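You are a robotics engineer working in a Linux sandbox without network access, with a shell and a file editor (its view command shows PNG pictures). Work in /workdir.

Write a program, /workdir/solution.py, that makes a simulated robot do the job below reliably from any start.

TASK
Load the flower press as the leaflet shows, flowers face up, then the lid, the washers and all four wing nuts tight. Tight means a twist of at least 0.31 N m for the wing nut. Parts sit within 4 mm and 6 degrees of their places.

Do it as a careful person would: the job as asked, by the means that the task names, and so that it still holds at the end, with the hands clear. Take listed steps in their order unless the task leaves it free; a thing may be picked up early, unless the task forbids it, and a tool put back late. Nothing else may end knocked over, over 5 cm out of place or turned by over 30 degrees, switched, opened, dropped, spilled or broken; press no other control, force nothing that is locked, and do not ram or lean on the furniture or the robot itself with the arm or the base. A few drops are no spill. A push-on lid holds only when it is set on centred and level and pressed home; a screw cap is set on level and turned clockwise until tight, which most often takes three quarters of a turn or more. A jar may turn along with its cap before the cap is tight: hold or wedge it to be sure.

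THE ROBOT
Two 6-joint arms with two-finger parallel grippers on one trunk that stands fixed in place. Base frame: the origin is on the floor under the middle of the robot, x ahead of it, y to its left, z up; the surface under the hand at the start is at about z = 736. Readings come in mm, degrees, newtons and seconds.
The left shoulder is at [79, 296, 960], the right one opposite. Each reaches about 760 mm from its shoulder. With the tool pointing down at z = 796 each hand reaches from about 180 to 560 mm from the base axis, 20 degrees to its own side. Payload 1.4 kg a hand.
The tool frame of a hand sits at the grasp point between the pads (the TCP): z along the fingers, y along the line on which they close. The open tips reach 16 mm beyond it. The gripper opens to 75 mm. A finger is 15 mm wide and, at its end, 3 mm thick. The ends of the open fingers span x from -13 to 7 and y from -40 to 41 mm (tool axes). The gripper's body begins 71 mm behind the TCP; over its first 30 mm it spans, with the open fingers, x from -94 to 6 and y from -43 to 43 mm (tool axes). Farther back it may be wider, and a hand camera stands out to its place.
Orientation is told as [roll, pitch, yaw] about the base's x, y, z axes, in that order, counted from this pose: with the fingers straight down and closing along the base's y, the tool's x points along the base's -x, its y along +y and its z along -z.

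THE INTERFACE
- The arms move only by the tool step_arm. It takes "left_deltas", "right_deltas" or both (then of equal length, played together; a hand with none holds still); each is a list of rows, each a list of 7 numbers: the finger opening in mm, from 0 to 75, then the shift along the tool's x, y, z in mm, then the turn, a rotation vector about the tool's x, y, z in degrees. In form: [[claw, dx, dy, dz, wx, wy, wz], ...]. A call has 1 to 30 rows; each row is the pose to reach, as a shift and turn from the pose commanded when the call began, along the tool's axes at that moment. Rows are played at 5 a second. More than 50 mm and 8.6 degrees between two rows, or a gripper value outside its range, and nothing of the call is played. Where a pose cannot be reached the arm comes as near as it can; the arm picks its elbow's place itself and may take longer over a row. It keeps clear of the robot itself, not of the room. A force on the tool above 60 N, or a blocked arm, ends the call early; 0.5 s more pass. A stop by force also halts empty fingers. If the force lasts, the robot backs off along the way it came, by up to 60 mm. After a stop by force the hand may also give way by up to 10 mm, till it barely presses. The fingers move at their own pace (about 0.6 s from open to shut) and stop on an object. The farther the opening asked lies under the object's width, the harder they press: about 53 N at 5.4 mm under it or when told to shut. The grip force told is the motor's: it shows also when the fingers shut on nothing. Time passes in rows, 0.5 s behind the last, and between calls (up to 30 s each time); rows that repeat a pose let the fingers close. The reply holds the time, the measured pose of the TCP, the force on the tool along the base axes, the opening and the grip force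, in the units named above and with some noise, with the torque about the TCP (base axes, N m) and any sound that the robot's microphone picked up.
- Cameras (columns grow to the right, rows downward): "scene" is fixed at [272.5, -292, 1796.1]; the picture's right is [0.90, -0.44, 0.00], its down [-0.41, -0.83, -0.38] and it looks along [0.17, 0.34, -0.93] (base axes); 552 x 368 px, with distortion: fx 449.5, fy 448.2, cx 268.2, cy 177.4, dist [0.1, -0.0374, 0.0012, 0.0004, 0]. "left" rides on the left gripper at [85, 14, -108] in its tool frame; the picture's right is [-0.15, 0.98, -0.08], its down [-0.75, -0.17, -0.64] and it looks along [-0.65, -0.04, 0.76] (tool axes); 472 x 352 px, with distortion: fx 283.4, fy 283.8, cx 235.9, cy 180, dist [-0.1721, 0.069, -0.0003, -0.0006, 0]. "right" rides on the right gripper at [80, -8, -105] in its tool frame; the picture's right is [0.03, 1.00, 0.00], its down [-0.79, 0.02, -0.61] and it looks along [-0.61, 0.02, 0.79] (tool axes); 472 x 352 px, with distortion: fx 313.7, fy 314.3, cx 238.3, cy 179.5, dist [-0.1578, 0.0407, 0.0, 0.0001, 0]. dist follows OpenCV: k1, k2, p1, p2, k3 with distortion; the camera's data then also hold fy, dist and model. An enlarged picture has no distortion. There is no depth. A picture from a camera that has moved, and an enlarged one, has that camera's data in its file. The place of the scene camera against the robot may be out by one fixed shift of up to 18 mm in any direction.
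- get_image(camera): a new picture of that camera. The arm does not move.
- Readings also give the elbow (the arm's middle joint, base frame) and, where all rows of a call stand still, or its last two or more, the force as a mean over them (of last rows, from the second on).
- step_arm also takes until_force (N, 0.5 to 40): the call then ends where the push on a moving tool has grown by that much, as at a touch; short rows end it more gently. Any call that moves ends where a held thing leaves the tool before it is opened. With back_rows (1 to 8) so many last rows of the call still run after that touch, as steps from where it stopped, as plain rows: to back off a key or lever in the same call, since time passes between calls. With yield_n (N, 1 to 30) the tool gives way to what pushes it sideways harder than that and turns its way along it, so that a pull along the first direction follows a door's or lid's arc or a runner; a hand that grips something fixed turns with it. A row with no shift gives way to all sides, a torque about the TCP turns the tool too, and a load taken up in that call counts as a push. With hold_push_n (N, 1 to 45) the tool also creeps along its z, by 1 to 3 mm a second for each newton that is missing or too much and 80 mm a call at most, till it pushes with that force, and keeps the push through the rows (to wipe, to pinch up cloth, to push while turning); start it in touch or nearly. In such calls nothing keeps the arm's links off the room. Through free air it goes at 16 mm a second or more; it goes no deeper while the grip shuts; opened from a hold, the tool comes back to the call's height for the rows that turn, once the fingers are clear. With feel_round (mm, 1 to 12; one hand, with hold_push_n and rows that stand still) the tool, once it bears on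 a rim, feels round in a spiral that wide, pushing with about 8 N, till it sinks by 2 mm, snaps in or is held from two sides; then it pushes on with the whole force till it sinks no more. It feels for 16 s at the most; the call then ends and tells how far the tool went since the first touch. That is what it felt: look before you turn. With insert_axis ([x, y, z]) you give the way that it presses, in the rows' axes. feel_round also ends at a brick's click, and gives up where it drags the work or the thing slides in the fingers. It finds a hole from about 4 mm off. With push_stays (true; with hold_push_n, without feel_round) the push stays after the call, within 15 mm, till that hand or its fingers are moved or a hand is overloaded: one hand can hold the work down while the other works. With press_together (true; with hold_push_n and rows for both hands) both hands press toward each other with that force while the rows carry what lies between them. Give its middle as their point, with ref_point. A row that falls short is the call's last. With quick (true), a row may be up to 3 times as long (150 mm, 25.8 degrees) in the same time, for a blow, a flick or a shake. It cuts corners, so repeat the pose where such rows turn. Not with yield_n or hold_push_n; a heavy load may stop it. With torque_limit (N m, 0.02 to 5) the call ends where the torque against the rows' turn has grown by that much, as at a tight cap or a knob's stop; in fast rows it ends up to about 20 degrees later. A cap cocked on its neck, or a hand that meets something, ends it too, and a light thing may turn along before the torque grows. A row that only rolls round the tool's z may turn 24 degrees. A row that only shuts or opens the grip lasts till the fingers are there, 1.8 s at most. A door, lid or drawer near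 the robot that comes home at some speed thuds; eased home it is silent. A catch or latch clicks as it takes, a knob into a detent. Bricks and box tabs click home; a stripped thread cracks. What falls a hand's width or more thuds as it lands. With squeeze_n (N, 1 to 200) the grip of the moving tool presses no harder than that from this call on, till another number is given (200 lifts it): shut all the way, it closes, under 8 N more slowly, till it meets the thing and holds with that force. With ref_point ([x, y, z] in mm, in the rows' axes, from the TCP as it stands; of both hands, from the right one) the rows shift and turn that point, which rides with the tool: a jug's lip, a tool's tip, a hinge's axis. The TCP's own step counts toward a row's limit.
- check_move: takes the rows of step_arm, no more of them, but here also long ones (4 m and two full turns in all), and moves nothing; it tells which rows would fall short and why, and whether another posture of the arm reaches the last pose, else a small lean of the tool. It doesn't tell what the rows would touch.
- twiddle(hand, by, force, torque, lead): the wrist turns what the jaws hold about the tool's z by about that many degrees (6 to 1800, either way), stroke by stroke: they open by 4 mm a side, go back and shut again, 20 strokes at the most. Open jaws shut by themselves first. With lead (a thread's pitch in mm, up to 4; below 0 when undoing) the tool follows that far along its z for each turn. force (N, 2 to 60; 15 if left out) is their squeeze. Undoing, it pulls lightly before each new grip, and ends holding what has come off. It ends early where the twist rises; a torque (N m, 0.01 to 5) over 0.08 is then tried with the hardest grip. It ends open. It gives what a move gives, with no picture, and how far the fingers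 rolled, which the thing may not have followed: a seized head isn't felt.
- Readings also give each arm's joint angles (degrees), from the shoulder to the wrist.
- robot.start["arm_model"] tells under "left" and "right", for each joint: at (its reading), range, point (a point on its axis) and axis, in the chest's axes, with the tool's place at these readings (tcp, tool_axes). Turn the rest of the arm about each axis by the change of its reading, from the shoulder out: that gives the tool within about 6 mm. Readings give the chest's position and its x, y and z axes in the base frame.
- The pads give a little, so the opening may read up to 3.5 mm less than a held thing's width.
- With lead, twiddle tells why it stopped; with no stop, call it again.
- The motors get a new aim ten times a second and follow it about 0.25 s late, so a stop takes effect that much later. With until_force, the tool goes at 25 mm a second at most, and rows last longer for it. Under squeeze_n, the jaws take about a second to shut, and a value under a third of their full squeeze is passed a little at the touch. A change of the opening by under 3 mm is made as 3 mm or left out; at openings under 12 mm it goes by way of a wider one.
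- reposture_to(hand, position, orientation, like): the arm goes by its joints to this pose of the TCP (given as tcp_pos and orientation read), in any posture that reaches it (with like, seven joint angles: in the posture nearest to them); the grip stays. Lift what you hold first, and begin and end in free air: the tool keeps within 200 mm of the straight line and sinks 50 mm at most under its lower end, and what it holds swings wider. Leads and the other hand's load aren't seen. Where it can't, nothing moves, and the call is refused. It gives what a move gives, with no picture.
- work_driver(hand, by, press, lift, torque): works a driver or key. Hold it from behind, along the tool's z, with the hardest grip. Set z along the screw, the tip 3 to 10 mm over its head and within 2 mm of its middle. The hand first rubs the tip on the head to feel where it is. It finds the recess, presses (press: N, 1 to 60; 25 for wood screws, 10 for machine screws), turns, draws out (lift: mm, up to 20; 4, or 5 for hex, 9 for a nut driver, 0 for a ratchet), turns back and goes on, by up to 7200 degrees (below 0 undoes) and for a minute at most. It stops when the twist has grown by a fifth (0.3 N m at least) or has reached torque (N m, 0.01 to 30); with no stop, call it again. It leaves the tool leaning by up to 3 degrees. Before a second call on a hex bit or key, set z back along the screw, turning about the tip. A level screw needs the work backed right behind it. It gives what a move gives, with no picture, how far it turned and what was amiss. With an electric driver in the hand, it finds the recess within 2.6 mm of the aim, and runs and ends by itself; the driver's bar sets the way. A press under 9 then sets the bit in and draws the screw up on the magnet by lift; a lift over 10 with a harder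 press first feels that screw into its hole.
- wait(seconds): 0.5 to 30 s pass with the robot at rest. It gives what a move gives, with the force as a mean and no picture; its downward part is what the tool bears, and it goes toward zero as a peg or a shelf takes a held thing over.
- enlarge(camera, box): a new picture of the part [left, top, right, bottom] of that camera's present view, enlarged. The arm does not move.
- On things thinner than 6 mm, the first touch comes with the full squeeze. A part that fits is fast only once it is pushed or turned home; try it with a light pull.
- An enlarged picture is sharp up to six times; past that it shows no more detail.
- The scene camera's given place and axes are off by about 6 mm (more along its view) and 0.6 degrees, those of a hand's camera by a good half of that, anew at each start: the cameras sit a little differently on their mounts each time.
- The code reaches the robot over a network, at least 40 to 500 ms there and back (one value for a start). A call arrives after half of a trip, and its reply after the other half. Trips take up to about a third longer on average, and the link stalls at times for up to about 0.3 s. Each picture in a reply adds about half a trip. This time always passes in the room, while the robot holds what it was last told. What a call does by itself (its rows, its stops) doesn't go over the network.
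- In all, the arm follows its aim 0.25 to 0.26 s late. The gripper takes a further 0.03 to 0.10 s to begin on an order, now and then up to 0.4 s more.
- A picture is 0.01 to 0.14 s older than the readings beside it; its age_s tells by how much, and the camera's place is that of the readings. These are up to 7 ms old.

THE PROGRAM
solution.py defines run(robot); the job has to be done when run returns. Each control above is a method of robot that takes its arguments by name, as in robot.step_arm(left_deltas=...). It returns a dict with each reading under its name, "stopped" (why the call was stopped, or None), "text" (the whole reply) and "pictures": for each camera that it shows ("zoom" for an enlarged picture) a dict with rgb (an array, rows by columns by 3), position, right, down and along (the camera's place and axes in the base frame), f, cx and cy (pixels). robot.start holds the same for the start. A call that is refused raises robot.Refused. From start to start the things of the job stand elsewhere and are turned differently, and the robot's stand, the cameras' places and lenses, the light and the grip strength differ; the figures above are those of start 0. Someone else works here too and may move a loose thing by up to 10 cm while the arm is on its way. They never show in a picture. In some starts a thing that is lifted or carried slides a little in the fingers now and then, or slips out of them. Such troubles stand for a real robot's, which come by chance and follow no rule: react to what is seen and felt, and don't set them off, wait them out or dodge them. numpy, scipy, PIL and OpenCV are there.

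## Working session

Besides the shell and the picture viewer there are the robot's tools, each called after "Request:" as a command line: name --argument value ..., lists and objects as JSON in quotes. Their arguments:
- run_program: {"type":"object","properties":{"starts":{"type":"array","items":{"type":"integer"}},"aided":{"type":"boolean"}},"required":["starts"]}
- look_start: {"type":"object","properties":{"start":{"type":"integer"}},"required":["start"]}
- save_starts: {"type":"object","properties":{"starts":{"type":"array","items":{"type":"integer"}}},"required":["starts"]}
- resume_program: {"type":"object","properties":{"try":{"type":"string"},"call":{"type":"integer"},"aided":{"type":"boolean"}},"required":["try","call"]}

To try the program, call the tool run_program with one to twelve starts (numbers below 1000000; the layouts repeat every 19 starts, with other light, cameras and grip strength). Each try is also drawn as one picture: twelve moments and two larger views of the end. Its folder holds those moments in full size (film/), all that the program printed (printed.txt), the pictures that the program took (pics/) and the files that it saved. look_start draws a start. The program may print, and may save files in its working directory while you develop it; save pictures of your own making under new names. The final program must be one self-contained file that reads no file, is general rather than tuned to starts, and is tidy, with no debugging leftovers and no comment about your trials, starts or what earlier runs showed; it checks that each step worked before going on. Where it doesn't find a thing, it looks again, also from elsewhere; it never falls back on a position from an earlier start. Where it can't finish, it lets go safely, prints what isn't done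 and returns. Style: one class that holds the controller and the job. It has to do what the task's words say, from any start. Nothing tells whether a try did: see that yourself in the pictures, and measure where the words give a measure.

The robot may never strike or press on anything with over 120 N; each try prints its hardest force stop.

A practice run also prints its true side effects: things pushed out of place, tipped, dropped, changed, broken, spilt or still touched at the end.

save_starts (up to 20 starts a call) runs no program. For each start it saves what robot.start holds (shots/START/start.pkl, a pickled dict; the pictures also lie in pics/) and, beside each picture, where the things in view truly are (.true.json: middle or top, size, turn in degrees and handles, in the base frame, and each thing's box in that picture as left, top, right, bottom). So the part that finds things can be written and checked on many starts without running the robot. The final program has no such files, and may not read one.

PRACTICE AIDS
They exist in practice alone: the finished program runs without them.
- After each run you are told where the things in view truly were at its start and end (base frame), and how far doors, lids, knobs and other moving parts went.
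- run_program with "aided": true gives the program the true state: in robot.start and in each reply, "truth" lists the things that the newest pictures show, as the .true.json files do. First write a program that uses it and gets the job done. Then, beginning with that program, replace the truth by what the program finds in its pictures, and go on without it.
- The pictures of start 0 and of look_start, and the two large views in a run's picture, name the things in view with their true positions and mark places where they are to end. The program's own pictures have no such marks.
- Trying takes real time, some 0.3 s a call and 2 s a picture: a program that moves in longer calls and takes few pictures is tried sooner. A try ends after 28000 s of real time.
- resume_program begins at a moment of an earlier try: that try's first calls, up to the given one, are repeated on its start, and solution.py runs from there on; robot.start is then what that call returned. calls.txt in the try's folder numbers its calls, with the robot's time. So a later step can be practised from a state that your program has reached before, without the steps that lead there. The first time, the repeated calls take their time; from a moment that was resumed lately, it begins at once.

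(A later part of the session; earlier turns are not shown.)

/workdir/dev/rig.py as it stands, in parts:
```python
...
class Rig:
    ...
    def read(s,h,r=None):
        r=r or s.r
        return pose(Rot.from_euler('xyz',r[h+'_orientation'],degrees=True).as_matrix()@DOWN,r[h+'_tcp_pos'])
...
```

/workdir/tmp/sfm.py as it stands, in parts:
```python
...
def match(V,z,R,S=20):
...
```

Request:
run_program --starts '[21,23,24,26,30,31,32,33,34,35,36,37]' --aided true

```text
start 21: the program ran to its end; ended at 486 s after 291 calls; force stops 0; side effects: none; picture: runs/033_start21/film.png
truly, at the start (base frame, mm): flower press base middle [502.0, 67.0, 776.0], turned -108.0 degrees; spacer card middle [503.0, 394.0, 754.0], turned 80.0 degrees; daisy blotter middle [540.0, 239.0, 754.0], turned 87.0 degrees; spacer card middle [613.0, 220.0, 754.0], turned -96.0 degrees; pansy blotter middle [470.0, 255.0, 754.0], turned 91.0 degrees; spacer card middle [575.0, 378.0, 754.0], turned -95.0 degrees; fern blotter middle [396.0, 272.0, 754.0], turned 85.0 degrees; spacer card middle [648.0, 362.0, 754.0], turned 78.0 degrees; flower press lid middle [539.0, -144.0, 771.0], turned 139.0 degrees; thick washer middle [494.0, -204.0, 753.0], turned -106.0 degrees; thick washer middle [476.0, -257.0, 753.0], turned 46.0 degrees; wing nut middle [394.0, -72.0, 744.0], turned 75.0 degrees; wing nut middle [389.0, -238.0, 748.0], turned 158.0 degrees; wing nut middle [355.0, -144.0, 744.0], turned -26.0 degrees; wing nut middle [406.0, -212.0, 751.0], turned 140.0 degrees; blotter tray middle [521.0, 314.0, 745.0], turned -102.0 degrees
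truly, at the end (base frame, mm): flower press base middle [502.0, 51.0, 776.0], turned -101.0 degrees; spacer card middle [417.0, 370.0, 754.0], turned 83.0 degrees; daisy blotter middle [461.0, 217.0, 754.0], turned 90.0 degrees; spacer card middle [535.0, 202.0, 754.0], turned -93.0 degrees; pansy blotter middle [391.0, 230.0, 754.0], turned 94.0 degrees; spacer card middle [489.0, 358.0, 754.0], turned -92.0 degrees; fern blotter middle [316.0, 243.0, 754.0], turned 88.0 degrees; spacer card middle [564.0, 345.0, 754.0], turned 81.0 degrees; flower press lid middle [539.0, -144.0, 771.0], turned 139.0 degrees; thick washer middle [494.0, -204.0, 753.0], turned -106.0 degrees; wing nut middle [394.0, -72.0, 744.0], turned 75.0 degrees; wing nut middle [389.0, -238.0, 748.0], turned 158.0 degrees; wing nut middle [355.0, -144.0, 744.0], turned -26.0 degrees; wing nut middle [406.0, -212.0, 751.0], turned 140.0 degrees; blotter tray middle [439.0, 291.0, 745.0], turned -99.0 degrees; wing nut tray middle [514.0, -179.0, 745.0], turned -106.0 degrees

start 23: the program ran to its end; ended at 3603 s after 2238 calls; force stops 0; side effects: none; picture: runs/033_start23/film.png
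truly, at the start (base frame, mm): flower press base middle [517.0, 9.0, 781.0], turned 95.0 degrees; spacer card middle [440.0, 213.0, 759.0], turned -104.0 degrees; daisy blotter middle [650.0, 171.0, 759.0], turned -87.0 degrees; spacer card middle [578.0, 187.0, 759.0], turned 86.0 degrees; pansy blotter middle [603.0, 325.0, 759.0], turned -109.0 degrees; spacer card middle [529.0, 335.0, 759.0], turned 69.0 degrees; fern blotter middle [672.0, 310.0, 759.0], turned 78.0 degrees; spacer card middle [510.0, 200.0, 759.0], turned 81.0 degrees; flower press lid middle [574.0, -192.0, 777.0], turned -20.0 degrees; thick washer middle [506.0, -137.0, 760.0], turned -99.0 degrees; thick washer middle [503.0, -251.0, 760.0], turned 86.0 degrees; thick washer middle [501.0, -301.0, 760.0], turned -86.0 degrees; wing nut middle [384.0, -85.0, 750.0], turned 32.0 degrees; wing nut middle [355.0, -382.0, 750.0], turned 25.0 degrees; wing nut middle [357.0, -229.0, 750.0], turned -117.0 degrees; wing nut middle [413.0, -298.0, 757.0], turned -174.0 degrees
truly, at the end (base frame, mm): flower press base middle [365.0, 9.0, 781.0], turned 95.0 degrees; spacer card middle [365.0, 9.0, 766.0], turned -85.0 degrees; daisy blotter middle [365.0, 9.0, 770.0], turned -85.0 degrees; spacer card middle [364.0, 8.0, 790.0], turned 95.0 degrees; pansy blotter middle [365.0, 9.0, 778.0], turned -86.0 degrees; spacer card middle [365.0, 9.0, 782.0], turned -85.0 degrees; spacer card middle [364.0, 9.0, 774.0], turned 95.0 degrees; flower press lid middle [365.0, 9.0, 809.0], turned -84.0 degrees; thick washer middle [390.0, 64.0, 802.0], turned 164.0 degrees; thick washer middle [340.0, -46.0, 802.0], turned 39.0 degrees; thick washer middle [399.0, -41.0, 802.0], turned 155.0 degrees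; thick washer middle [332.0, 59.0, 802.0], turned -32.0 degrees; wing nut middle [331.0, 59.0, 813.0], turned -7.0 degrees; wing nut middle [389.0, 64.0, 813.0], turned -80.0 degrees; wing nut middle [341.0, -46.0, 813.0], turned 84.0 degrees; wing nut middle [399.0, -40.0, 813.0], turned -100.0 degrees

start 24: the program ran to its end; ended at 2231 s after 1457 calls; force stops 0; side effects: none; picture: runs/033_start24/film.png
truly, at the start (base frame, mm): flower press base middle [514.0, 19.0, 778.0], turned -158.0 degrees; spacer card middle [510.0, 232.0, 760.0], turned -86.0 degrees; daisy blotter middle [664.0, 246.0, 760.0], turned 96.0 degrees; spacer card middle [570.0, 378.0, 760.0], turned 89.0 degrees; pansy blotter middle [491.0, 372.0, 760.0], turned -84.0 degrees; spacer card middle [593.0, 242.0, 760.0], turned 98.0 degrees; fern blotter middle [438.0, 223.0, 760.0], turned 84.0 degrees; spacer card middle [645.0, 394.0, 760.0], turned 100.0 degrees; flower press lid middle [640.0, -186.0, 773.0], turned 98.0 degrees; thick washer middle [547.0, -109.0, 759.0], turned -75.0 degrees; thick washer middle [558.0, -158.0, 759.0], turned -81.0 degrees; thick washer middle [567.0, -213.0, 759.0], turned 101.0 degrees; thick washer middle [574.0, -264.0, 759.0], turned 84.0 degrees; wing nut middle [454.0, 87.0, 752.0], turned -82.0 degrees; wing nut middle [478.0, -201.0, 756.0], turned 68.0 degrees; wing nut middle [406.0, -181.0, 752.0], turned 178.0 degrees
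truly, at the end (base frame, mm): flower press base middle [336.0, -11.0, 778.0], turned -125.0 degrees; spacer card middle [337.0, -11.0, 764.0], turned -125.0 degrees; daisy blotter middle [335.0, -12.0, 768.0], turned 55.0 degrees; spacer card middle [336.0, -12.0, 771.0], turned -125.0 degrees; pansy blotter middle [335.0, -11.0, 775.0], turned 55.0 degrees; spacer card middle [336.0, -11.0, 779.0], turned 55.0 degrees; fern blotter middle [336.0, -10.0, 782.0], turned 55.0 degrees; spacer card middle [336.0, -11.0, 786.0], turned -125.0 degrees; flower press lid middle [336.0, -11.0, 804.0], turned 55.0 degrees; thick washer middle [341.0, 45.0, 798.0], turned 162.0 degrees; thick washer middle [330.0, -67.0, 798.0], turned -26.0 degrees; thick washer middle [386.0, 13.0, 798.0], turned 125.0 degrees; thick washer middle [285.0, -36.0, 798.0], turned -42.0 degrees; wing nut middle [195.0, 155.0, 752.0], turned -2.0 degrees; wing nut middle [330.0, -66.0, 814.0], turned 100.0 degrees; wing nut middle [341.0, 45.0, 814.0], turned 130.0 degrees

start 26: the program ran to its end; ended at 2989 s after 2143 calls; force stops 0; side effects: none; picture: runs/033_start26/film.png
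truly, at the start (base frame, mm): flower press base middle [550.0, -29.0, 772.0], turned -172.0 degrees; spacer card middle [544.0, 323.0, 750.0], turned 92.0 degrees; daisy blotter middle [627.0, 328.0, 750.0], turned -92.0 degrees; spacer card middle [624.0, 175.0, 750.0], turned 102.0 degrees; pansy blotter middle [388.0, 174.0, 750.0], turned 96.0 degrees; spacer card middle [471.0, 320.0, 750.0], turned 98.0 degrees; fern blotter middle [549.0, 174.0, 750.0], turned -75.0 degrees; spacer card middle [469.0, 178.0, 750.0], turned 105.0 degrees; flower press lid middle [625.0, -170.0, 764.0], turned 116.0 degrees; thick washer middle [533.0, -156.0, 749.0], turned -67.0 degrees; thick washer middle [553.0, -212.0, 749.0], turned -73.0 degrees; thick washer middle [570.0, -269.0, 749.0], turned 97.0 degrees; thick washer middle [586.0, -319.0, 749.0], turned -79.0 degrees; wing nut middle [367.0, -112.0, 743.0], turned -9.0 degrees; wing nut middle [352.0, -293.0, 743.0], turned 158.0 degrees; wing nut middle [462.0, -236.0, 747.0], turned 49.0 degrees
truly, at the end (base frame, mm): flower press base middle [375.0, -6.0, 772.0], turned -82.0 degrees; spacer card middle [374.0, -6.0, 772.0], turned -82.0 degrees; daisy blotter middle [375.0, -6.0, 760.0], turned 98.0 degrees; spacer card middle [375.0, -6.0, 780.0], turned 97.0 degrees; pansy blotter middle [374.0, -7.0, 768.0], turned 98.0 degrees; spacer card middle [375.0, -6.0, 764.0], turned -82.0 degrees; fern blotter middle [374.0, -6.0, 776.0], turned 98.0 degrees; spacer card middle [375.0, -6.0, 756.0], turned 98.0 degrees; flower press lid middle [375.0, -5.0, 799.0], turned 98.0 degrees; thick washer middle [338.0, 42.0, 793.0], turned -166.0 degrees; thick washer middle [412.0, -54.0, 793.0], turned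 32.0 degrees; thick washer middle [397.0, 50.0, 793.0], turned -180.0 degrees; thick washer middle [353.0, -62.0, 793.0], turned 169.0 degrees; wing nut middle [338.0, 42.0, 803.0], turned 6.0 degrees; wing nut middle [411.0, -55.0, 803.0], turned -51.0 degrees; wing nut middle [397.0, 50.0, 803.0], turned 38.0 degrees

start 30: the program ran to its end; ended at 3045 s after 1883 calls; force stops 0; side effects: none; picture: runs/033_start30/film.png
truly, at the start (base frame, mm): flower press base middle [498.0, 190.0, 780.0], turned -157.0 degrees; spacer card middle [351.0, 377.0, 762.0], turned -85.0 degrees; daisy blotter middle [427.0, 523.0, 762.0], turned 91.0 degrees; spacer card middle [584.0, 384.0, 762.0], turned 83.0 degrees; pansy blotter middle [579.0, 521.0, 762.0], turned -94.0 degrees; spacer card middle [433.0, 377.0, 762.0], turned 100.0 degrees; fern blotter middle [505.0, 526.0, 762.0], turned 94.0 degrees; spacer card middle [510.0, 381.0, 762.0], turned 91.0 degrees; flower press lid middle [571.0, -53.0, 777.0], turned 62.0 degrees; thick washer middle [527.0, 3.0, 761.0], turned 86.0 degrees; thick washer middle [522.0, -50.0, 761.0], turned 82.0 degrees; thick washer middle [522.0, -109.0, 762.0], turned 75.0 degrees; thick washer middle [520.0, -161.0, 761.0], turned 80.0 degrees; wing nut middle [435.0, -10.0, 758.0], turned -112.0 degrees; wing nut middle [469.0, -233.0, 754.0], turned 81.0 degrees; wing nut middle [328.0, -192.0, 754.0], turned 24.0 degrees
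truly, at the end (base frame, mm): flower press base middle [352.0, -13.0, 780.0], turned -102.0 degrees; spacer card middle [353.0, -13.0, 766.0], turned 77.0 degrees; daisy blotter middle [351.0, -13.0, 769.0], turned -103.0 degrees; spacer card middle [352.0, -13.0, 788.0], turned 77.0 degrees; pansy blotter middle [352.0, -13.0, 777.0], turned -103.0 degrees; spacer card middle [353.0, -14.0, 773.0], turned 77.0 degrees; fern blotter middle [352.0, -13.0, 784.0], turned -103.0 degrees; spacer card middle [352.0, -12.0, 780.0], turned -103.0 degrees; flower press lid middle [352.0, -12.0, 805.0], turned 78.0 degrees; thick washer middle [316.0, -54.0, 799.0], turned 175.0 degrees; thick washer middle [389.0, 29.0, 799.0], turned 129.0 degrees; thick washer middle [368.0, -65.0, 799.0], turned 155.0 degrees; thick washer middle [336.0, 41.0, 799.0], turned 144.0 degrees; wing nut middle [368.0, -66.0, 809.0], turned -145.0 degrees; wing nut middle [315.0, -54.0, 809.0], turned 41.0 degrees; wing nut middle [336.0, 40.0, 809.0], turned 16.0 degrees

start 31: the program ran to its end; ended at 2896 s after 1747 calls; force stops 0; side effects: none; picture: runs/033_start31/film.png
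truly, at the start (base frame, mm): flower press base middle [525.0, 169.0, 776.0], turned 153.0 degrees; spacer card middle [441.0, 357.0, 755.0], turned 101.0 degrees; daisy blotter middle [649.0, 492.0, 755.0], turned 90.0 degrees; spacer card middle [658.0, 352.0, 755.0], turned -75.0 degrees; pansy blotter middle [513.0, 353.0, 755.0], turned 94.0 degrees; spacer card middle [508.0, 497.0, 755.0], turned -83.0 degrees; fern blotter middle [579.0, 355.0, 755.0], turned 93.0 degrees; spacer card middle [583.0, 495.0, 755.0], turned -91.0 degrees; flower press lid middle [586.0, -76.0, 770.0], turned -117.0 degrees; thick washer middle [525.0, -1.0, 753.0], turned 89.0 degrees; thick washer middle [523.0, -57.0, 753.0], turned 100.0 degrees; thick washer middle [529.0, -179.0, 753.0], turned -83.0 degrees; wing nut middle [367.0, 35.0, 747.0], turned 135.0 degrees; wing nut middle [394.0, -138.0, 747.0], turned 43.0 degrees; wing nut middle [290.0, -215.0, 747.0], turned 103.0 degrees; wing nut middle [438.0, -191.0, 751.0], turned -21.0 degrees
truly, at the end (base frame, mm): flower press base middle [336.0, 4.0, 776.0], turned -77.0 degrees; spacer card middle [337.0, 4.0, 760.0], turned 102.0 degrees; daisy blotter middle [337.0, 5.0, 764.0], turned -78.0 degrees; spacer card middle [336.0, 5.0, 784.0], turned -77.0 degrees; pansy blotter middle [337.0, 5.0, 772.0], turned -78.0 degrees; spacer card middle [337.0, 5.0, 768.0], turned -78.0 degrees; fern blotter middle [335.0, 5.0, 780.0], turned -78.0 degrees; spacer card middle [335.0, 5.0, 776.0], turned 102.0 degrees; flower press lid middle [336.0, 4.0, 803.0], turned -77.0 degrees; thick washer middle [296.0, 49.0, 797.0], turned 172.0 degrees; thick washer middle [376.0, -41.0, 797.0], turned 178.0 degrees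; thick washer middle [354.0, 62.0, 797.0], turned 172.0 degrees; thick washer middle [319.0, -53.0, 797.0], turned -178.0 degrees; wing nut middle [296.0, 49.0, 807.0], turned -139.0 degrees; wing nut middle [319.0, -54.0, 807.0], turned 112.0 degrees; wing nut middle [377.0, -41.0, 807.0], turned -41.0 degrees

start 32: the program ran to its end; ended at 2091 s after 1216 calls; force stops 0; side effects: none; picture: runs/033_start32/film.png
truly, at the start (base frame, mm): flower press base middle [511.0, 89.0, 772.0], turned 7.0 degrees; spacer card middle [414.0, 277.0, 755.0], turned -93.0 degrees; daisy blotter middle [513.0, 404.0, 755.0], turned -104.0 degrees; spacer card middle [640.0, 246.0, 755.0], turned -83.0 degrees; pansy blotter middle [590.0, 399.0, 755.0], turned -106.0 degrees; spacer card middle [565.0, 254.0, 755.0], turned 84.0 degrees; fern blotter middle [485.0, 266.0, 755.0], turned -87.0 degrees; spacer card middle [665.0, 385.0, 755.0], turned 80.0 degrees; flower press lid middle [550.0, -118.0, 768.0], turned -109.0 degrees; thick washer middle [496.0, -78.0, 753.0], turned -88.0 degrees; thick washer middle [492.0, -134.0, 754.0], turned -93.0 degrees; thick washer middle [489.0, -191.0, 753.0], turned -85.0 degrees; thick washer middle [485.0, -252.0, 753.0], turned -93.0 degrees; wing nut middle [329.0, -100.0, 744.0], turned -2.0 degrees; wing nut middle [283.0, -141.0, 744.0], turned 35.0 degrees; wing nut middle [300.0, -249.0, 744.0], turned 44.0 degrees
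truly, at the end (base frame, mm): flower press base middle [340.0, 30.0, 772.0], turned 54.0 degrees; spacer card middle [339.0, 31.0, 759.0], turned 54.0 degrees; daisy blotter middle [340.0, 30.0, 762.0], turned 54.0 degrees; spacer card middle [340.0, 30.0, 773.0], turned -126.0 degrees; pansy blotter middle [341.0, 30.0, 769.0], turned 55.0 degrees; spacer card middle [340.0, 30.0, 766.0], turned 54.0 degrees; fern blotter middle [337.0, 41.0, 794.0], turned 76.0 degrees; spacer card middle [551.0, 392.0, 755.0], turned 83.0 degrees; flower press lid middle [550.0, -118.0, 768.0], turned -109.0 degrees; thick washer middle [496.0, -78.0, 753.0], turned -88.0 degrees; thick washer middle [492.0, -134.0, 754.0], turned -93.0 degrees; thick washer middle [489.0, -191.0, 753.0], turned -85.0 degrees; thick washer middle [485.0, -252.0, 753.0], turned -93.0 degrees; wing nut middle [329.0, -100.0, 744.0], turned -2.0 degrees; wing nut middle [283.0, -141.0, 744.0], turned 35.0 degrees; wing nut middle [300.0, -249.0, 744.0], turned 44.0 degrees

start 33: the program ran to its end; ended at 3353 s after 2010 calls; force stops 0; side effects: none; picture: runs/033_start33/film.png
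truly, at the start (base frame, mm): flower press base middle [491.0, -81.0, 776.0], turned 169.0 degrees; spacer card middle [395.0, 129.0, 755.0], turned -87.0 degrees; daisy blotter middle [475.0, 138.0, 755.0], turned -79.0 degrees; spacer card middle [637.0, 151.0, 755.0], turned 101.0 degrees; fern blotter middle [560.0, 148.0, 755.0], turned 101.0 degrees; spacer card middle [464.0, 286.0, 755.0], turned -93.0 degrees; pansy blotter middle [545.0, 297.0, 755.0], turned -82.0 degrees; spacer card middle [629.0, 302.0, 755.0], turned 95.0 degrees; flower press lid middle [636.0, -293.0, 771.0], turned 15.0 degrees; thick washer middle [578.0, -224.0, 754.0], turned 101.0 degrees; thick washer middle [605.0, -387.0, 754.0], turned -87.0 degrees; wing nut middle [428.0, -231.0, 746.0], turned 56.0 degrees; wing nut middle [388.0, -386.0, 746.0], turned -87.0 degrees; wing nut middle [462.0, -292.0, 746.0], turned -124.0 degrees; wing nut middle [563.0, -378.0, 752.0], turned -62.0 degrees; iron heat dial middle [269.0, 675.0, 962.0], turned to 0.0 degrees (shut 0.0, open 270.0)
truly, at the end (base frame, mm): flower press base middle [369.0, -9.0, 776.0], turned -99.0 degrees; spacer card middle [368.0, -9.0, 761.0], turned 81.0 degrees; daisy blotter middle [370.0, -9.0, 765.0], turned -99.0 degrees; fern blotter middle [370.0, -9.0, 772.0], turned -99.0 degrees; spacer card middle [369.0, -9.0, 768.0], turned 81.0 degrees; pansy blotter middle [369.0, -8.0, 780.0], turned -99.0 degrees; spacer card middle [369.0, -8.0, 776.0], turned -99.0 degrees; flower press lid middle [370.0, -9.0, 802.0], turned 81.0 degrees; thick washer middle [389.0, -64.0, 796.0], turned 46.0 degrees; thick washer middle [349.0, 45.0, 796.0], turned -141.0 degrees; thick washer middle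 [333.0, -55.0, 796.0], turned -168.0 degrees; wing nut middle [333.0, -55.0, 806.0], turned -140.0 degrees; wing nut middle [349.0, 46.0, 806.0], turned -3.0 degrees; wing nut middle [405.0, 36.0, 806.0], turned 2.0 degrees; wing nut middle [389.0, -64.0, 806.0], turned -166.0 degrees; iron middle [267.0, 690.0, 959.0], turned -84.0 degrees
truly, parts that move: iron heat dial turns from 0 (shut) to 270 (open) degrees: 0 at the start, 0 to 0 on the way, 0 at the end

start 34: the program ran to its end; ended at 3048 s after 1905 calls; force stops 0; side effects: none; picture: runs/033_start34/film.png
truly, at the start (base frame, mm): flower press base middle [547.0, 94.0, 770.0], turned -109.0 degrees; spacer card middle [511.0, 290.0, 750.0], turned 81.0 degrees; daisy blotter middle [518.0, 435.0, 750.0], turned -101.0 degrees; spacer card middle [664.0, 282.0, 750.0], turned 98.0 degrees; fern blotter middle [440.0, 295.0, 750.0], turned 80.0 degrees; spacer card middle [666.0, 424.0, 750.0], turned 78.0 degrees; pansy blotter middle [584.0, 289.0, 750.0], turned 93.0 degrees; spacer card middle [590.0, 429.0, 750.0], turned 86.0 degrees; flower press lid middle [646.0, -157.0, 764.0], turned -80.0 degrees; thick washer middle [564.0, -62.0, 749.0], turned 85.0 degrees; thick washer middle [556.0, -115.0, 749.0], turned 83.0 degrees; thick washer middle [545.0, -178.0, 749.0], turned -97.0 degrees; thick washer middle [537.0, -230.0, 749.0], turned -105.0 degrees; wing nut middle [363.0, -34.0, 743.0], turned 131.0 degrees; wing nut middle [387.0, -292.0, 743.0], turned -121.0 degrees; wing nut middle [476.0, -145.0, 747.0], turned 52.0 degrees
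truly, at the end (base frame, mm): flower press base middle [358.0, -13.0, 770.0], turned -90.0 degrees; spacer card middle [357.0, -13.0, 755.0], turned -91.0 degrees; daisy blotter middle [358.0, -13.0, 759.0], turned 90.0 degrees; spacer card middle [358.0, -14.0, 778.0], turned 90.0 degrees; fern blotter middle [359.0, -13.0, 766.0], turned 90.0 degrees; spacer card middle [357.0, -12.0, 770.0], turned -90.0 degrees; pansy blotter middle [358.0, -14.0, 774.0], turned 90.0 degrees; spacer card middle [357.0, -12.0, 763.0], turned -91.0 degrees; flower press lid middle [358.0, -14.0, 796.0], turned -90.0 degrees; thick washer middle [329.0, -63.0, 790.0], turned -151.0 degrees; thick washer middle [386.0, 37.0, 790.0], turned 161.0 degrees; thick washer middle [386.0, -63.0, 790.0], turned 146.0 degrees; wing nut middle [330.0, 37.0, 800.0], turned -139.0 degrees; wing nut middle [386.0, -63.0, 800.0], turned -73.0 degrees; wing nut middle [330.0, -63.0, 800.0], turned 122.0 degrees; wing nut middle [386.0, 37.0, 800.0], turned -156.0 degrees

start 35: the program ran to its end; ended at 4075 s after 2254 calls; force stops 0; side effects: none; picture: runs/033_start35/film.png
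truly, at the start (base frame, mm): flower press base middle [545.0, 149.0, 784.0], turned 101.0 degrees; spacer card middle [570.0, 506.0, 765.0], turned 118.0 degrees; daisy blotter middle [472.0, 315.0, 765.0], turned -71.0 degrees; spacer card middle [621.0, 365.0, 765.0], turned -68.0 degrees; fern blotter middle [430.0, 458.0, 765.0], turned -76.0 degrees; spacer card middle [503.0, 483.0, 765.0], turned 112.0 degrees; pansy blotter middle [398.0, 294.0, 765.0], turned -79.0 degrees; spacer card middle [543.0, 341.0, 765.0], turned -78.0 degrees; flower press lid middle [622.0, -92.0, 779.0], turned -179.0 degrees; thick washer middle [525.0, -22.0, 764.0], turned -91.0 degrees; thick washer middle [525.0, -79.0, 764.0], turned -82.0 degrees; thick washer middle [526.0, -135.0, 764.0], turned -91.0 degrees; thick washer middle [525.0, -194.0, 764.0], turned -93.0 degrees; wing nut middle [375.0, -44.0, 758.0], turned -142.0 degrees; wing nut middle [388.0, -130.0, 758.0], turned 94.0 degrees; wing nut middle [444.0, -94.0, 762.0], turned 91.0 degrees
truly, at the end (base frame, mm): flower press base middle [346.0, 4.0, 784.0], turned 76.0 degrees; spacer card middle [346.0, 5.0, 785.0], turned 77.0 degrees; daisy blotter middle [346.0, 4.0, 773.0], turned -104.0 degrees; spacer card middle [347.0, 5.0, 792.0], turned 76.0 degrees; fern blotter middle [346.0, 5.0, 781.0], turned -104.0 degrees; spacer card middle [347.0, 5.0, 770.0], turned -104.0 degrees; pansy blotter middle [347.0, 5.0, 788.0], turned -103.0 degrees; spacer card middle [347.0, 5.0, 777.0], turned -104.0 degrees; flower press lid middle [346.0, 5.0, 810.0], turned -103.0 degrees; thick washer middle [331.0, 59.0, 804.0], turned -32.0 degrees; thick washer middle [362.0, -50.0, 804.0], turned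 -35.0 degrees; thick washer middle [384.0, 46.0, 804.0], turned 169.0 degrees; thick washer middle [308.0, -37.0, 804.0], turned 149.0 degrees; wing nut middle [331.0, 59.0, 814.0], turned 17.0 degrees; wing nut middle [361.0, -50.0, 814.0], turned -91.0 degrees; wing nut middle [308.0, -37.0, 814.0], turned -165.0 degrees

start 36: the program ran to its end; ended at 3291 s after 2204 calls; force stops 0; side effects: none; picture: runs/033_start36/film.png
truly, at the start (base frame, mm): flower press base middle [513.0, 104.0, 783.0], turned -160.0 degrees; spacer card middle [609.0, 407.0, 764.0], turned -103.0 degrees; daisy blotter middle [446.0, 304.0, 764.0], turned -101.0 degrees; spacer card middle [655.0, 258.0, 764.0], turned 82.0 degrees; fern blotter middle [536.0, 424.0, 764.0], turned -108.0 degrees; spacer card middle [508.0, 290.0, 764.0], turned -95.0 degrees; pansy blotter middle [582.0, 281.0, 764.0], turned 69.0 degrees; spacer card middle [674.0, 392.0, 764.0], turned -106.0 degrees; flower press lid middle [560.0, -124.0, 780.0], turned 34.0 degrees; thick washer middle [533.0, -49.0, 764.0], turned 60.0 degrees; thick washer middle [515.0, -99.0, 764.0], turned -96.0 degrees; thick washer middle [481.0, -199.0, 764.0], turned -102.0 degrees; wing nut middle [354.0, -41.0, 754.0], turned -90.0 degrees; wing nut middle [314.0, -260.0, 754.0], turned -91.0 degrees; wing nut middle [354.0, -92.0, 754.0], turned 123.0 degrees; wing nut middle [406.0, -159.0, 761.0], turned -134.0 degrees
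truly, at the end (base frame, mm): flower press base middle [354.0, 17.0, 783.0], turned -100.0 degrees; spacer card middle [354.0, 17.0, 776.0], turned 79.0 degrees; daisy blotter middle [355.0, 17.0, 772.0], turned -101.0 degrees; spacer card middle [355.0, 16.0, 783.0], turned 79.0 degrees; fern blotter middle [354.0, 16.0, 779.0], turned -102.0 degrees; spacer card middle [354.0, 18.0, 769.0], turned 80.0 degrees; pansy blotter middle [354.0, 16.0, 787.0], turned -100.0 degrees; spacer card middle [354.0, 17.0, 790.0], turned -100.0 degrees; flower press lid middle [354.0, 18.0, 808.0], turned -100.0 degrees; thick washer middle [320.0, -25.0, 802.0], turned -168.0 degrees; thick washer middle [389.0, 60.0, 802.0], turned 146.0 degrees; thick washer middle [337.0, 70.0, 802.0], turned 176.0 degrees; wing nut middle [337.0, 69.0, 811.0], turned -129.0 degrees; wing nut middle [372.0, -35.0, 811.0], turned -137.0 degrees; wing nut middle [319.0, -25.0, 812.0], turned 33.0 degrees; wing nut middle [390.0, 60.0, 811.0], turned -124.0 degrees

start 37: the program ran to its end; ended at 3660 s after 2094 calls; force stops 0; side effects: none; picture: runs/033_start37/film.png
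truly, at the start (base frame, mm): flower press base middle [517.0, 114.0, 782.0], turned -98.0 degrees; spacer card middle [425.0, 285.0, 763.0], turned 96.0 degrees; daisy blotter middle [476.0, 429.0, 763.0], turned 98.0 degrees; spacer card middle [630.0, 313.0, 763.0], turned 101.0 degrees; fern blotter middle [566.0, 303.0, 763.0], turned -80.0 degrees; spacer card middle [487.0, 293.0, 763.0], turned -81.0 degrees; pansy blotter middle [542.0, 435.0, 763.0], turned -82.0 degrees; spacer card middle [611.0, 446.0, 763.0], turned 102.0 degrees; flower press lid middle [563.0, -76.0, 777.0], turned 59.0 degrees; thick washer middle [514.0, -27.0, 761.0], turned -95.0 degrees; thick washer middle [512.0, -146.0, 761.0], turned -77.0 degrees; thick washer middle [513.0, -198.0, 761.0], turned -81.0 degrees; wing nut middle [354.0, -18.0, 755.0], turned -144.0 degrees; wing nut middle [437.0, -102.0, 759.0], turned 109.0 degrees; wing nut middle [422.0, -253.0, 755.0], turned 177.0 degrees; wing nut middle [430.0, -188.0, 759.0], turned 117.0 degrees
truly, at the end (base frame, mm): flower press base middle [349.0, -2.0, 782.0], turned 89.0 degrees; spacer card middle [349.0, -2.0, 775.0], turned -92.0 degrees; daisy blotter middle [349.0, -2.0, 771.0], turned 88.0 degrees; spacer card middle [350.0, -2.0, 790.0], turned -92.0 degrees; fern blotter middle [349.0, -3.0, 779.0], turned 88.0 degrees; spacer card middle [349.0, -3.0, 768.0], turned -92.0 degrees; pansy blotter middle [349.0, -3.0, 786.0], turned 88.0 degrees; spacer card middle [349.0, -3.0, 782.0], turned 88.0 degrees; flower press lid middle [349.0, -2.0, 808.0], turned -91.0 degrees; thick washer middle [375.0, -51.0, 802.0], turned -12.0 degrees; thick washer middle [319.0, -51.0, 802.0], turned 123.0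 degrees; thick washer middle [322.0, 48.0, 802.0], turned -175.0 degrees; thick washer middle [377.0, 46.0, 802.0], turned 15.0 degrees; wing nut middle [375.0, -52.0, 812.0], turned -159.0 degrees; wing nut middle [377.0, 47.0, 812.0], turned 37.0 degrees; wing nut middle [322.0, 48.0, 812.0], turned -82.0 degrees
```

```bash
cd /workdir; for r in runs/033_*; do echo "== $r: $(grep -c . $r/log.txt) $(grep -E 'SUCCESS|Error' $r/log.txt | tr '\n' ' ') $(grep '^CK' $r/log.txt | tail -1)"; grep '^  \[' $r/log.txt | cut -c1-220 | head -6; done
```

```text
== runs/033_start21: 64     raise RuntimeError("the card tray could not be slid to its place") RuntimeError: the card tray could not be slid to its place  CK fail 291 t=485 real=701
== runs/033_start23: 873 SUCCESS  CK STEP fasten 2236 t=3593 real=6882
== runs/033_start24: 734     raise RuntimeError(f"no {face or kind} could be {'picked up' if choice else 'found'}") RuntimeError: no nut could be picked up  CK fail 1457 t=2231 real=3106
== runs/033_start26: 907 SUCCESS  CK STEP fasten 2141 t=2979 real=5937
== runs/033_start30: 838 SUCCESS  CK STEP fasten 1881 t=3035 real=6331
== runs/033_start31: 766 SUCCESS  CK STEP fasten 1745 t=2885 real=5958
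== runs/033_start32: 1259     raise RuntimeError(f"no {face or kind} could be {'picked up' if choice else 'found'}") RuntimeError: no fern could be found  CK fail 1216 t=2091 real=2529
  [699 step_arm] ['stopped in row 26 (left hand): the held thing left the tool; the commanded pose is now the measured one']
== runs/033_start33: 905 SUCCESS  CK STEP fasten 2008 t=3344 real=6339
  [663 step_arm] ["right hand out of reach, approached as far as the arm can: row 20 (row 20: the arm would meet the robot's body; short by 7.0 mm and 0.0 degrees)"]
  [667 step_arm] ["right hand out of reach, approached as far as the arm can: row 2 (row 2: the arm would meet the robot's body; short by 10.0 mm and 0.0 degrees)"]
== runs/033_start34: 787 SUCCESS  CK STEP fasten 1903 t=3038 real=6933
== runs/033_start35: 910 SUCCESS  CK STEP fasten 2252 t=4064 real=7746
== runs/033_start36: 1086 SUCCESS  CK STEP fasten 2202 t=3281 real=6249
== runs/033_start37: 888 SUCCESS  CK STEP fasten 2092 t=3650 real=7882
```

View /workdir/runs/033_start34/film.png

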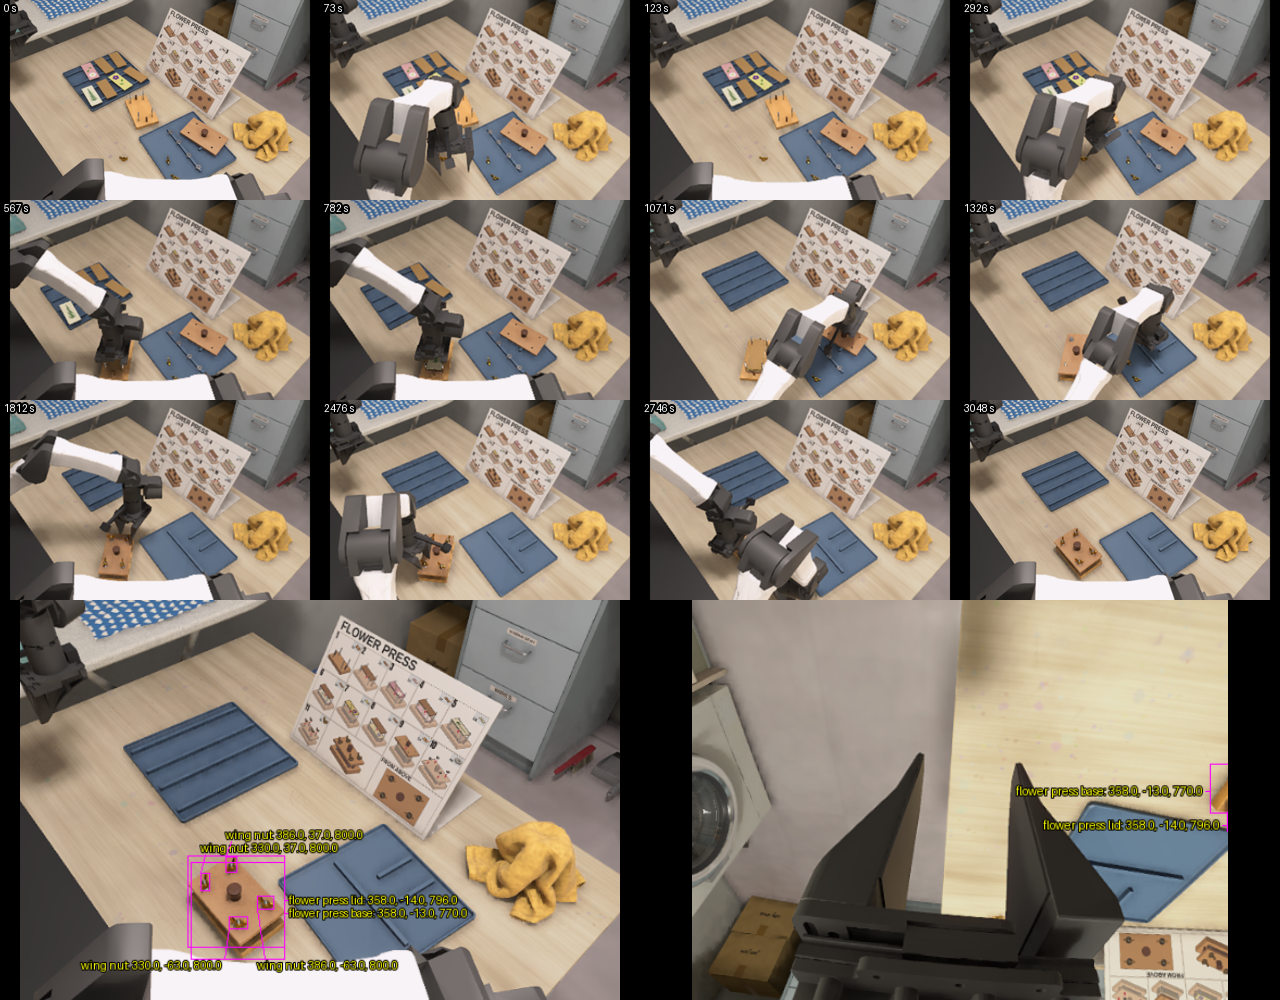

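```bash
cd /workdir
cat > tmp/tt.py <<'E'
import sys,re
for run in sys.argv[1:]:
    L=open(f'/workdir/runs/{run}/log.txt').read().split('\n')
    idx=[i for i,l in enumerate(L) if l.startswith('CK run_down')]
    if not idx: continue
    print('==',run); line=''
    for l in L[idx[3]+1:]:
        m=re.match(r'   nut [\d.]+ \[(.*?)\] (\S+) press \[(.*?)\] (\S+) (\d+)',l)
        if m: line+=' |%.1f/%.0f'%(float(m[1].split()[2]),float(m[4])%180)
        elif l.startswith('  hub'):
            if not 11<float(l.split()[1])<15: line+=' hub'+l.split()[1]
        elif l.startswith('   turned'):
            g=re.findall(r'\[(.*?)\]',l); line+=' %d'%round(100*float(g[1].split()[5]))
        elif l.startswith('CK'): print(line); line=''
        elif l.startswith('grasp base'): line+=' DRAG'
        elif 'no nut' in l or 'no tip' in l or l.startswith('  ['): line+=' '+l.strip()[:100]
E
python3 tmp/tt.py 033_start{23,26,30,31,33,34,35,36,37} | grep .
```

```text
== 033_start23
 DRAG |60.0/114 0 1 4 7 4 7 |59.5/113 |59.3/113 1 -3 -2 -3 117
 |59.8/98 |59.7/98 8 3 12 11 21 12 14 |59.4/97 20 13 17 22 123
 |60.2/88 |60.2/88 3 6 3 3 2 15 |59.7/88 17 13 18 19 16 13 |59.3/84 |59.2/85 20 26 119
 |60.1/72 DRAG |60.1/113 5 8 -1 5 5 3 |59.6/113 55 107
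== 033_start26
 |60.1/109 7 8 -3 6 6 9 13 |59.7/109 |59.6/109 3 39 5 5 2 3 7 1 2 2 2 |59.2/109 |59.1/109 6 96
 |60.1/109 5 7 4 4 8 2 |59.6/109 |59.6/109 18 24 11 8 11 4 13 |59.4/110 |59.3/110 16 36 133
 |60.0/98 |60.1/98 4 9 2 7 18 19 21 |59.6/98 |59.6/98 25 7 8 30 28 7 10 87
 |59.8/98 7 5 5 21 10 |59.3/98 |59.3/98 30 45 19 59 118
== 033_start30
 |60.0/97 9 5 6 2 6 13 |59.6/97 17 16 18 21 22 31 |59.1/94 30 33 65 104
 |60.0/91 12 2 7 2 9 11 5 DRAG |59.5/99 22 19 19 21 25 20 32 |59.1/98 |59.1/98 28 81
 |59.9/84 |60.0/84 11 10 4 3 2 9 |59.4/83 18 31 18 31 32 40 45 40 30 |59.2/83 40 50 43 32 51 48 51 53 55 53 51 94
 |60.0/81 3 6 12 5 |59.5/81 9 49 37 87
== 033_start31
 |59.8/97 5 4 19 27 3 6 2 7 |59.3/98 10 5 68
 |60.1/98 4 4 6 8 8 9 |59.6/98 11 4 -1 21 32 56 55 39 |59.3/98 61 47 38 109
 |60.0/97 2 5 -1 10 21 31 25 |59.5/98 41 29 25 19 26 24 26 26 12 11 82
 |60.2/101 2 7 9 7 4 |59.8/101 3 7 5 8 27 |59.3/100 28 41 5 9 8 11 10 12 17 8 58 59 |59.1/102 68
== 033_start33
 |60.0/110 1 6 8 14 16 |59.6/110 15 15 26 34 34 32 36 29 |59.4/108 48 69 100
 |60.0/104 3 5 7 14 14 |59.5/104 17 17 18 20 29 23 17 |59.2/102 45 97
 |60.1/99 4 7 2 7 3 |59.7/99 8 14 20 30 26 37 |59.4/96 33 33 43 43 38 43 82
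 |59.9/90 0 4 5 3 |59.5/91 5 39 110
== 033_start34
 DRAG |60.2/104 4 9 4 3 21 31 27 |59.6/102 |59.5/102 23 34 36 32 40 44 45 49 49 49 46 49 52 91
 |59.6/100 9 16 30 17 20 24 37 44 33 37 |59.3/100 |59.3/100 1 44 83
 |59.6/98 8 25 21 25 30 30 41 40 46 42 |59.3/96 |59.2/96 -4 61 89
 |59.7/93 10 4 4 5 15 28 35 |59.2/93 |59.2/93 13 76
== 033_start35
 DRAG |60.0/99 3 4 2 8 9 14 |59.4/99 13 21 15 27 29 50 52 47 |59.0/96 |59.1/96 62 49 66
 |60.0/96 9 3 5 3 6 9 |59.6/96 7 16 25 28 29 32 28 |59.2/94 29 61 49 35 95
 |59.8/93 6 6 14 15 23 32 35 |59.4/91 37 38 45 47 47 49 52 45 89
 |59.8/89 6 4 3 2 2 7 |59.3/89 92
== 033_start36
 |59.9/107 1 4 11 2 19 20 15 |59.4/106 |59.4/106 18 29 31 30 41 32 35 58 103
 |59.8/103 7 6 3 13 10 9 14 |59.3/103 |59.3/103 23 31 19 32 26 38 36 95
 |59.9/95 |60.0/95 2 4 -1 5 9 10 |59.6/95 13 20 26 29 35 38 39 |59.1/92 |59.2/92 4 42 47 50 51 52 50 53 54 81
 |59.8/89 4 5 7 4 |59.4/89 9 11 102
== 033_start37
 |60.1/98 5 3 7 10 10 16 |59.6/98 5 25 18 20 25 25 28 |59.3/97 |59.2/97 |59.3/97 |59.4/97 |59.6/97 11 19 14 21 24 22 28 28 |59.2/97 |59.2/97 |59.0/97 |59.2/97 19 23 27 29 27 |59.1/96 |59.1/96 22 28 88
 |60.0/90 DRAG DRAG |60.1/99 6 4 7 6 6 5 |59.5/99 9 5 10 9 35 |59.0/98 |59.1/98 8 33 73
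 |59.8/96 8 13 17 17 23 31 32 30 |59.4/94 |59.4/94 19 37 115
 |60.1/84 |60.1/83 4 9 9 2 5 |59.7/82 6 3 33 22 26 14 10 DRAG |59.3/102 |59.5/102 32 93
```

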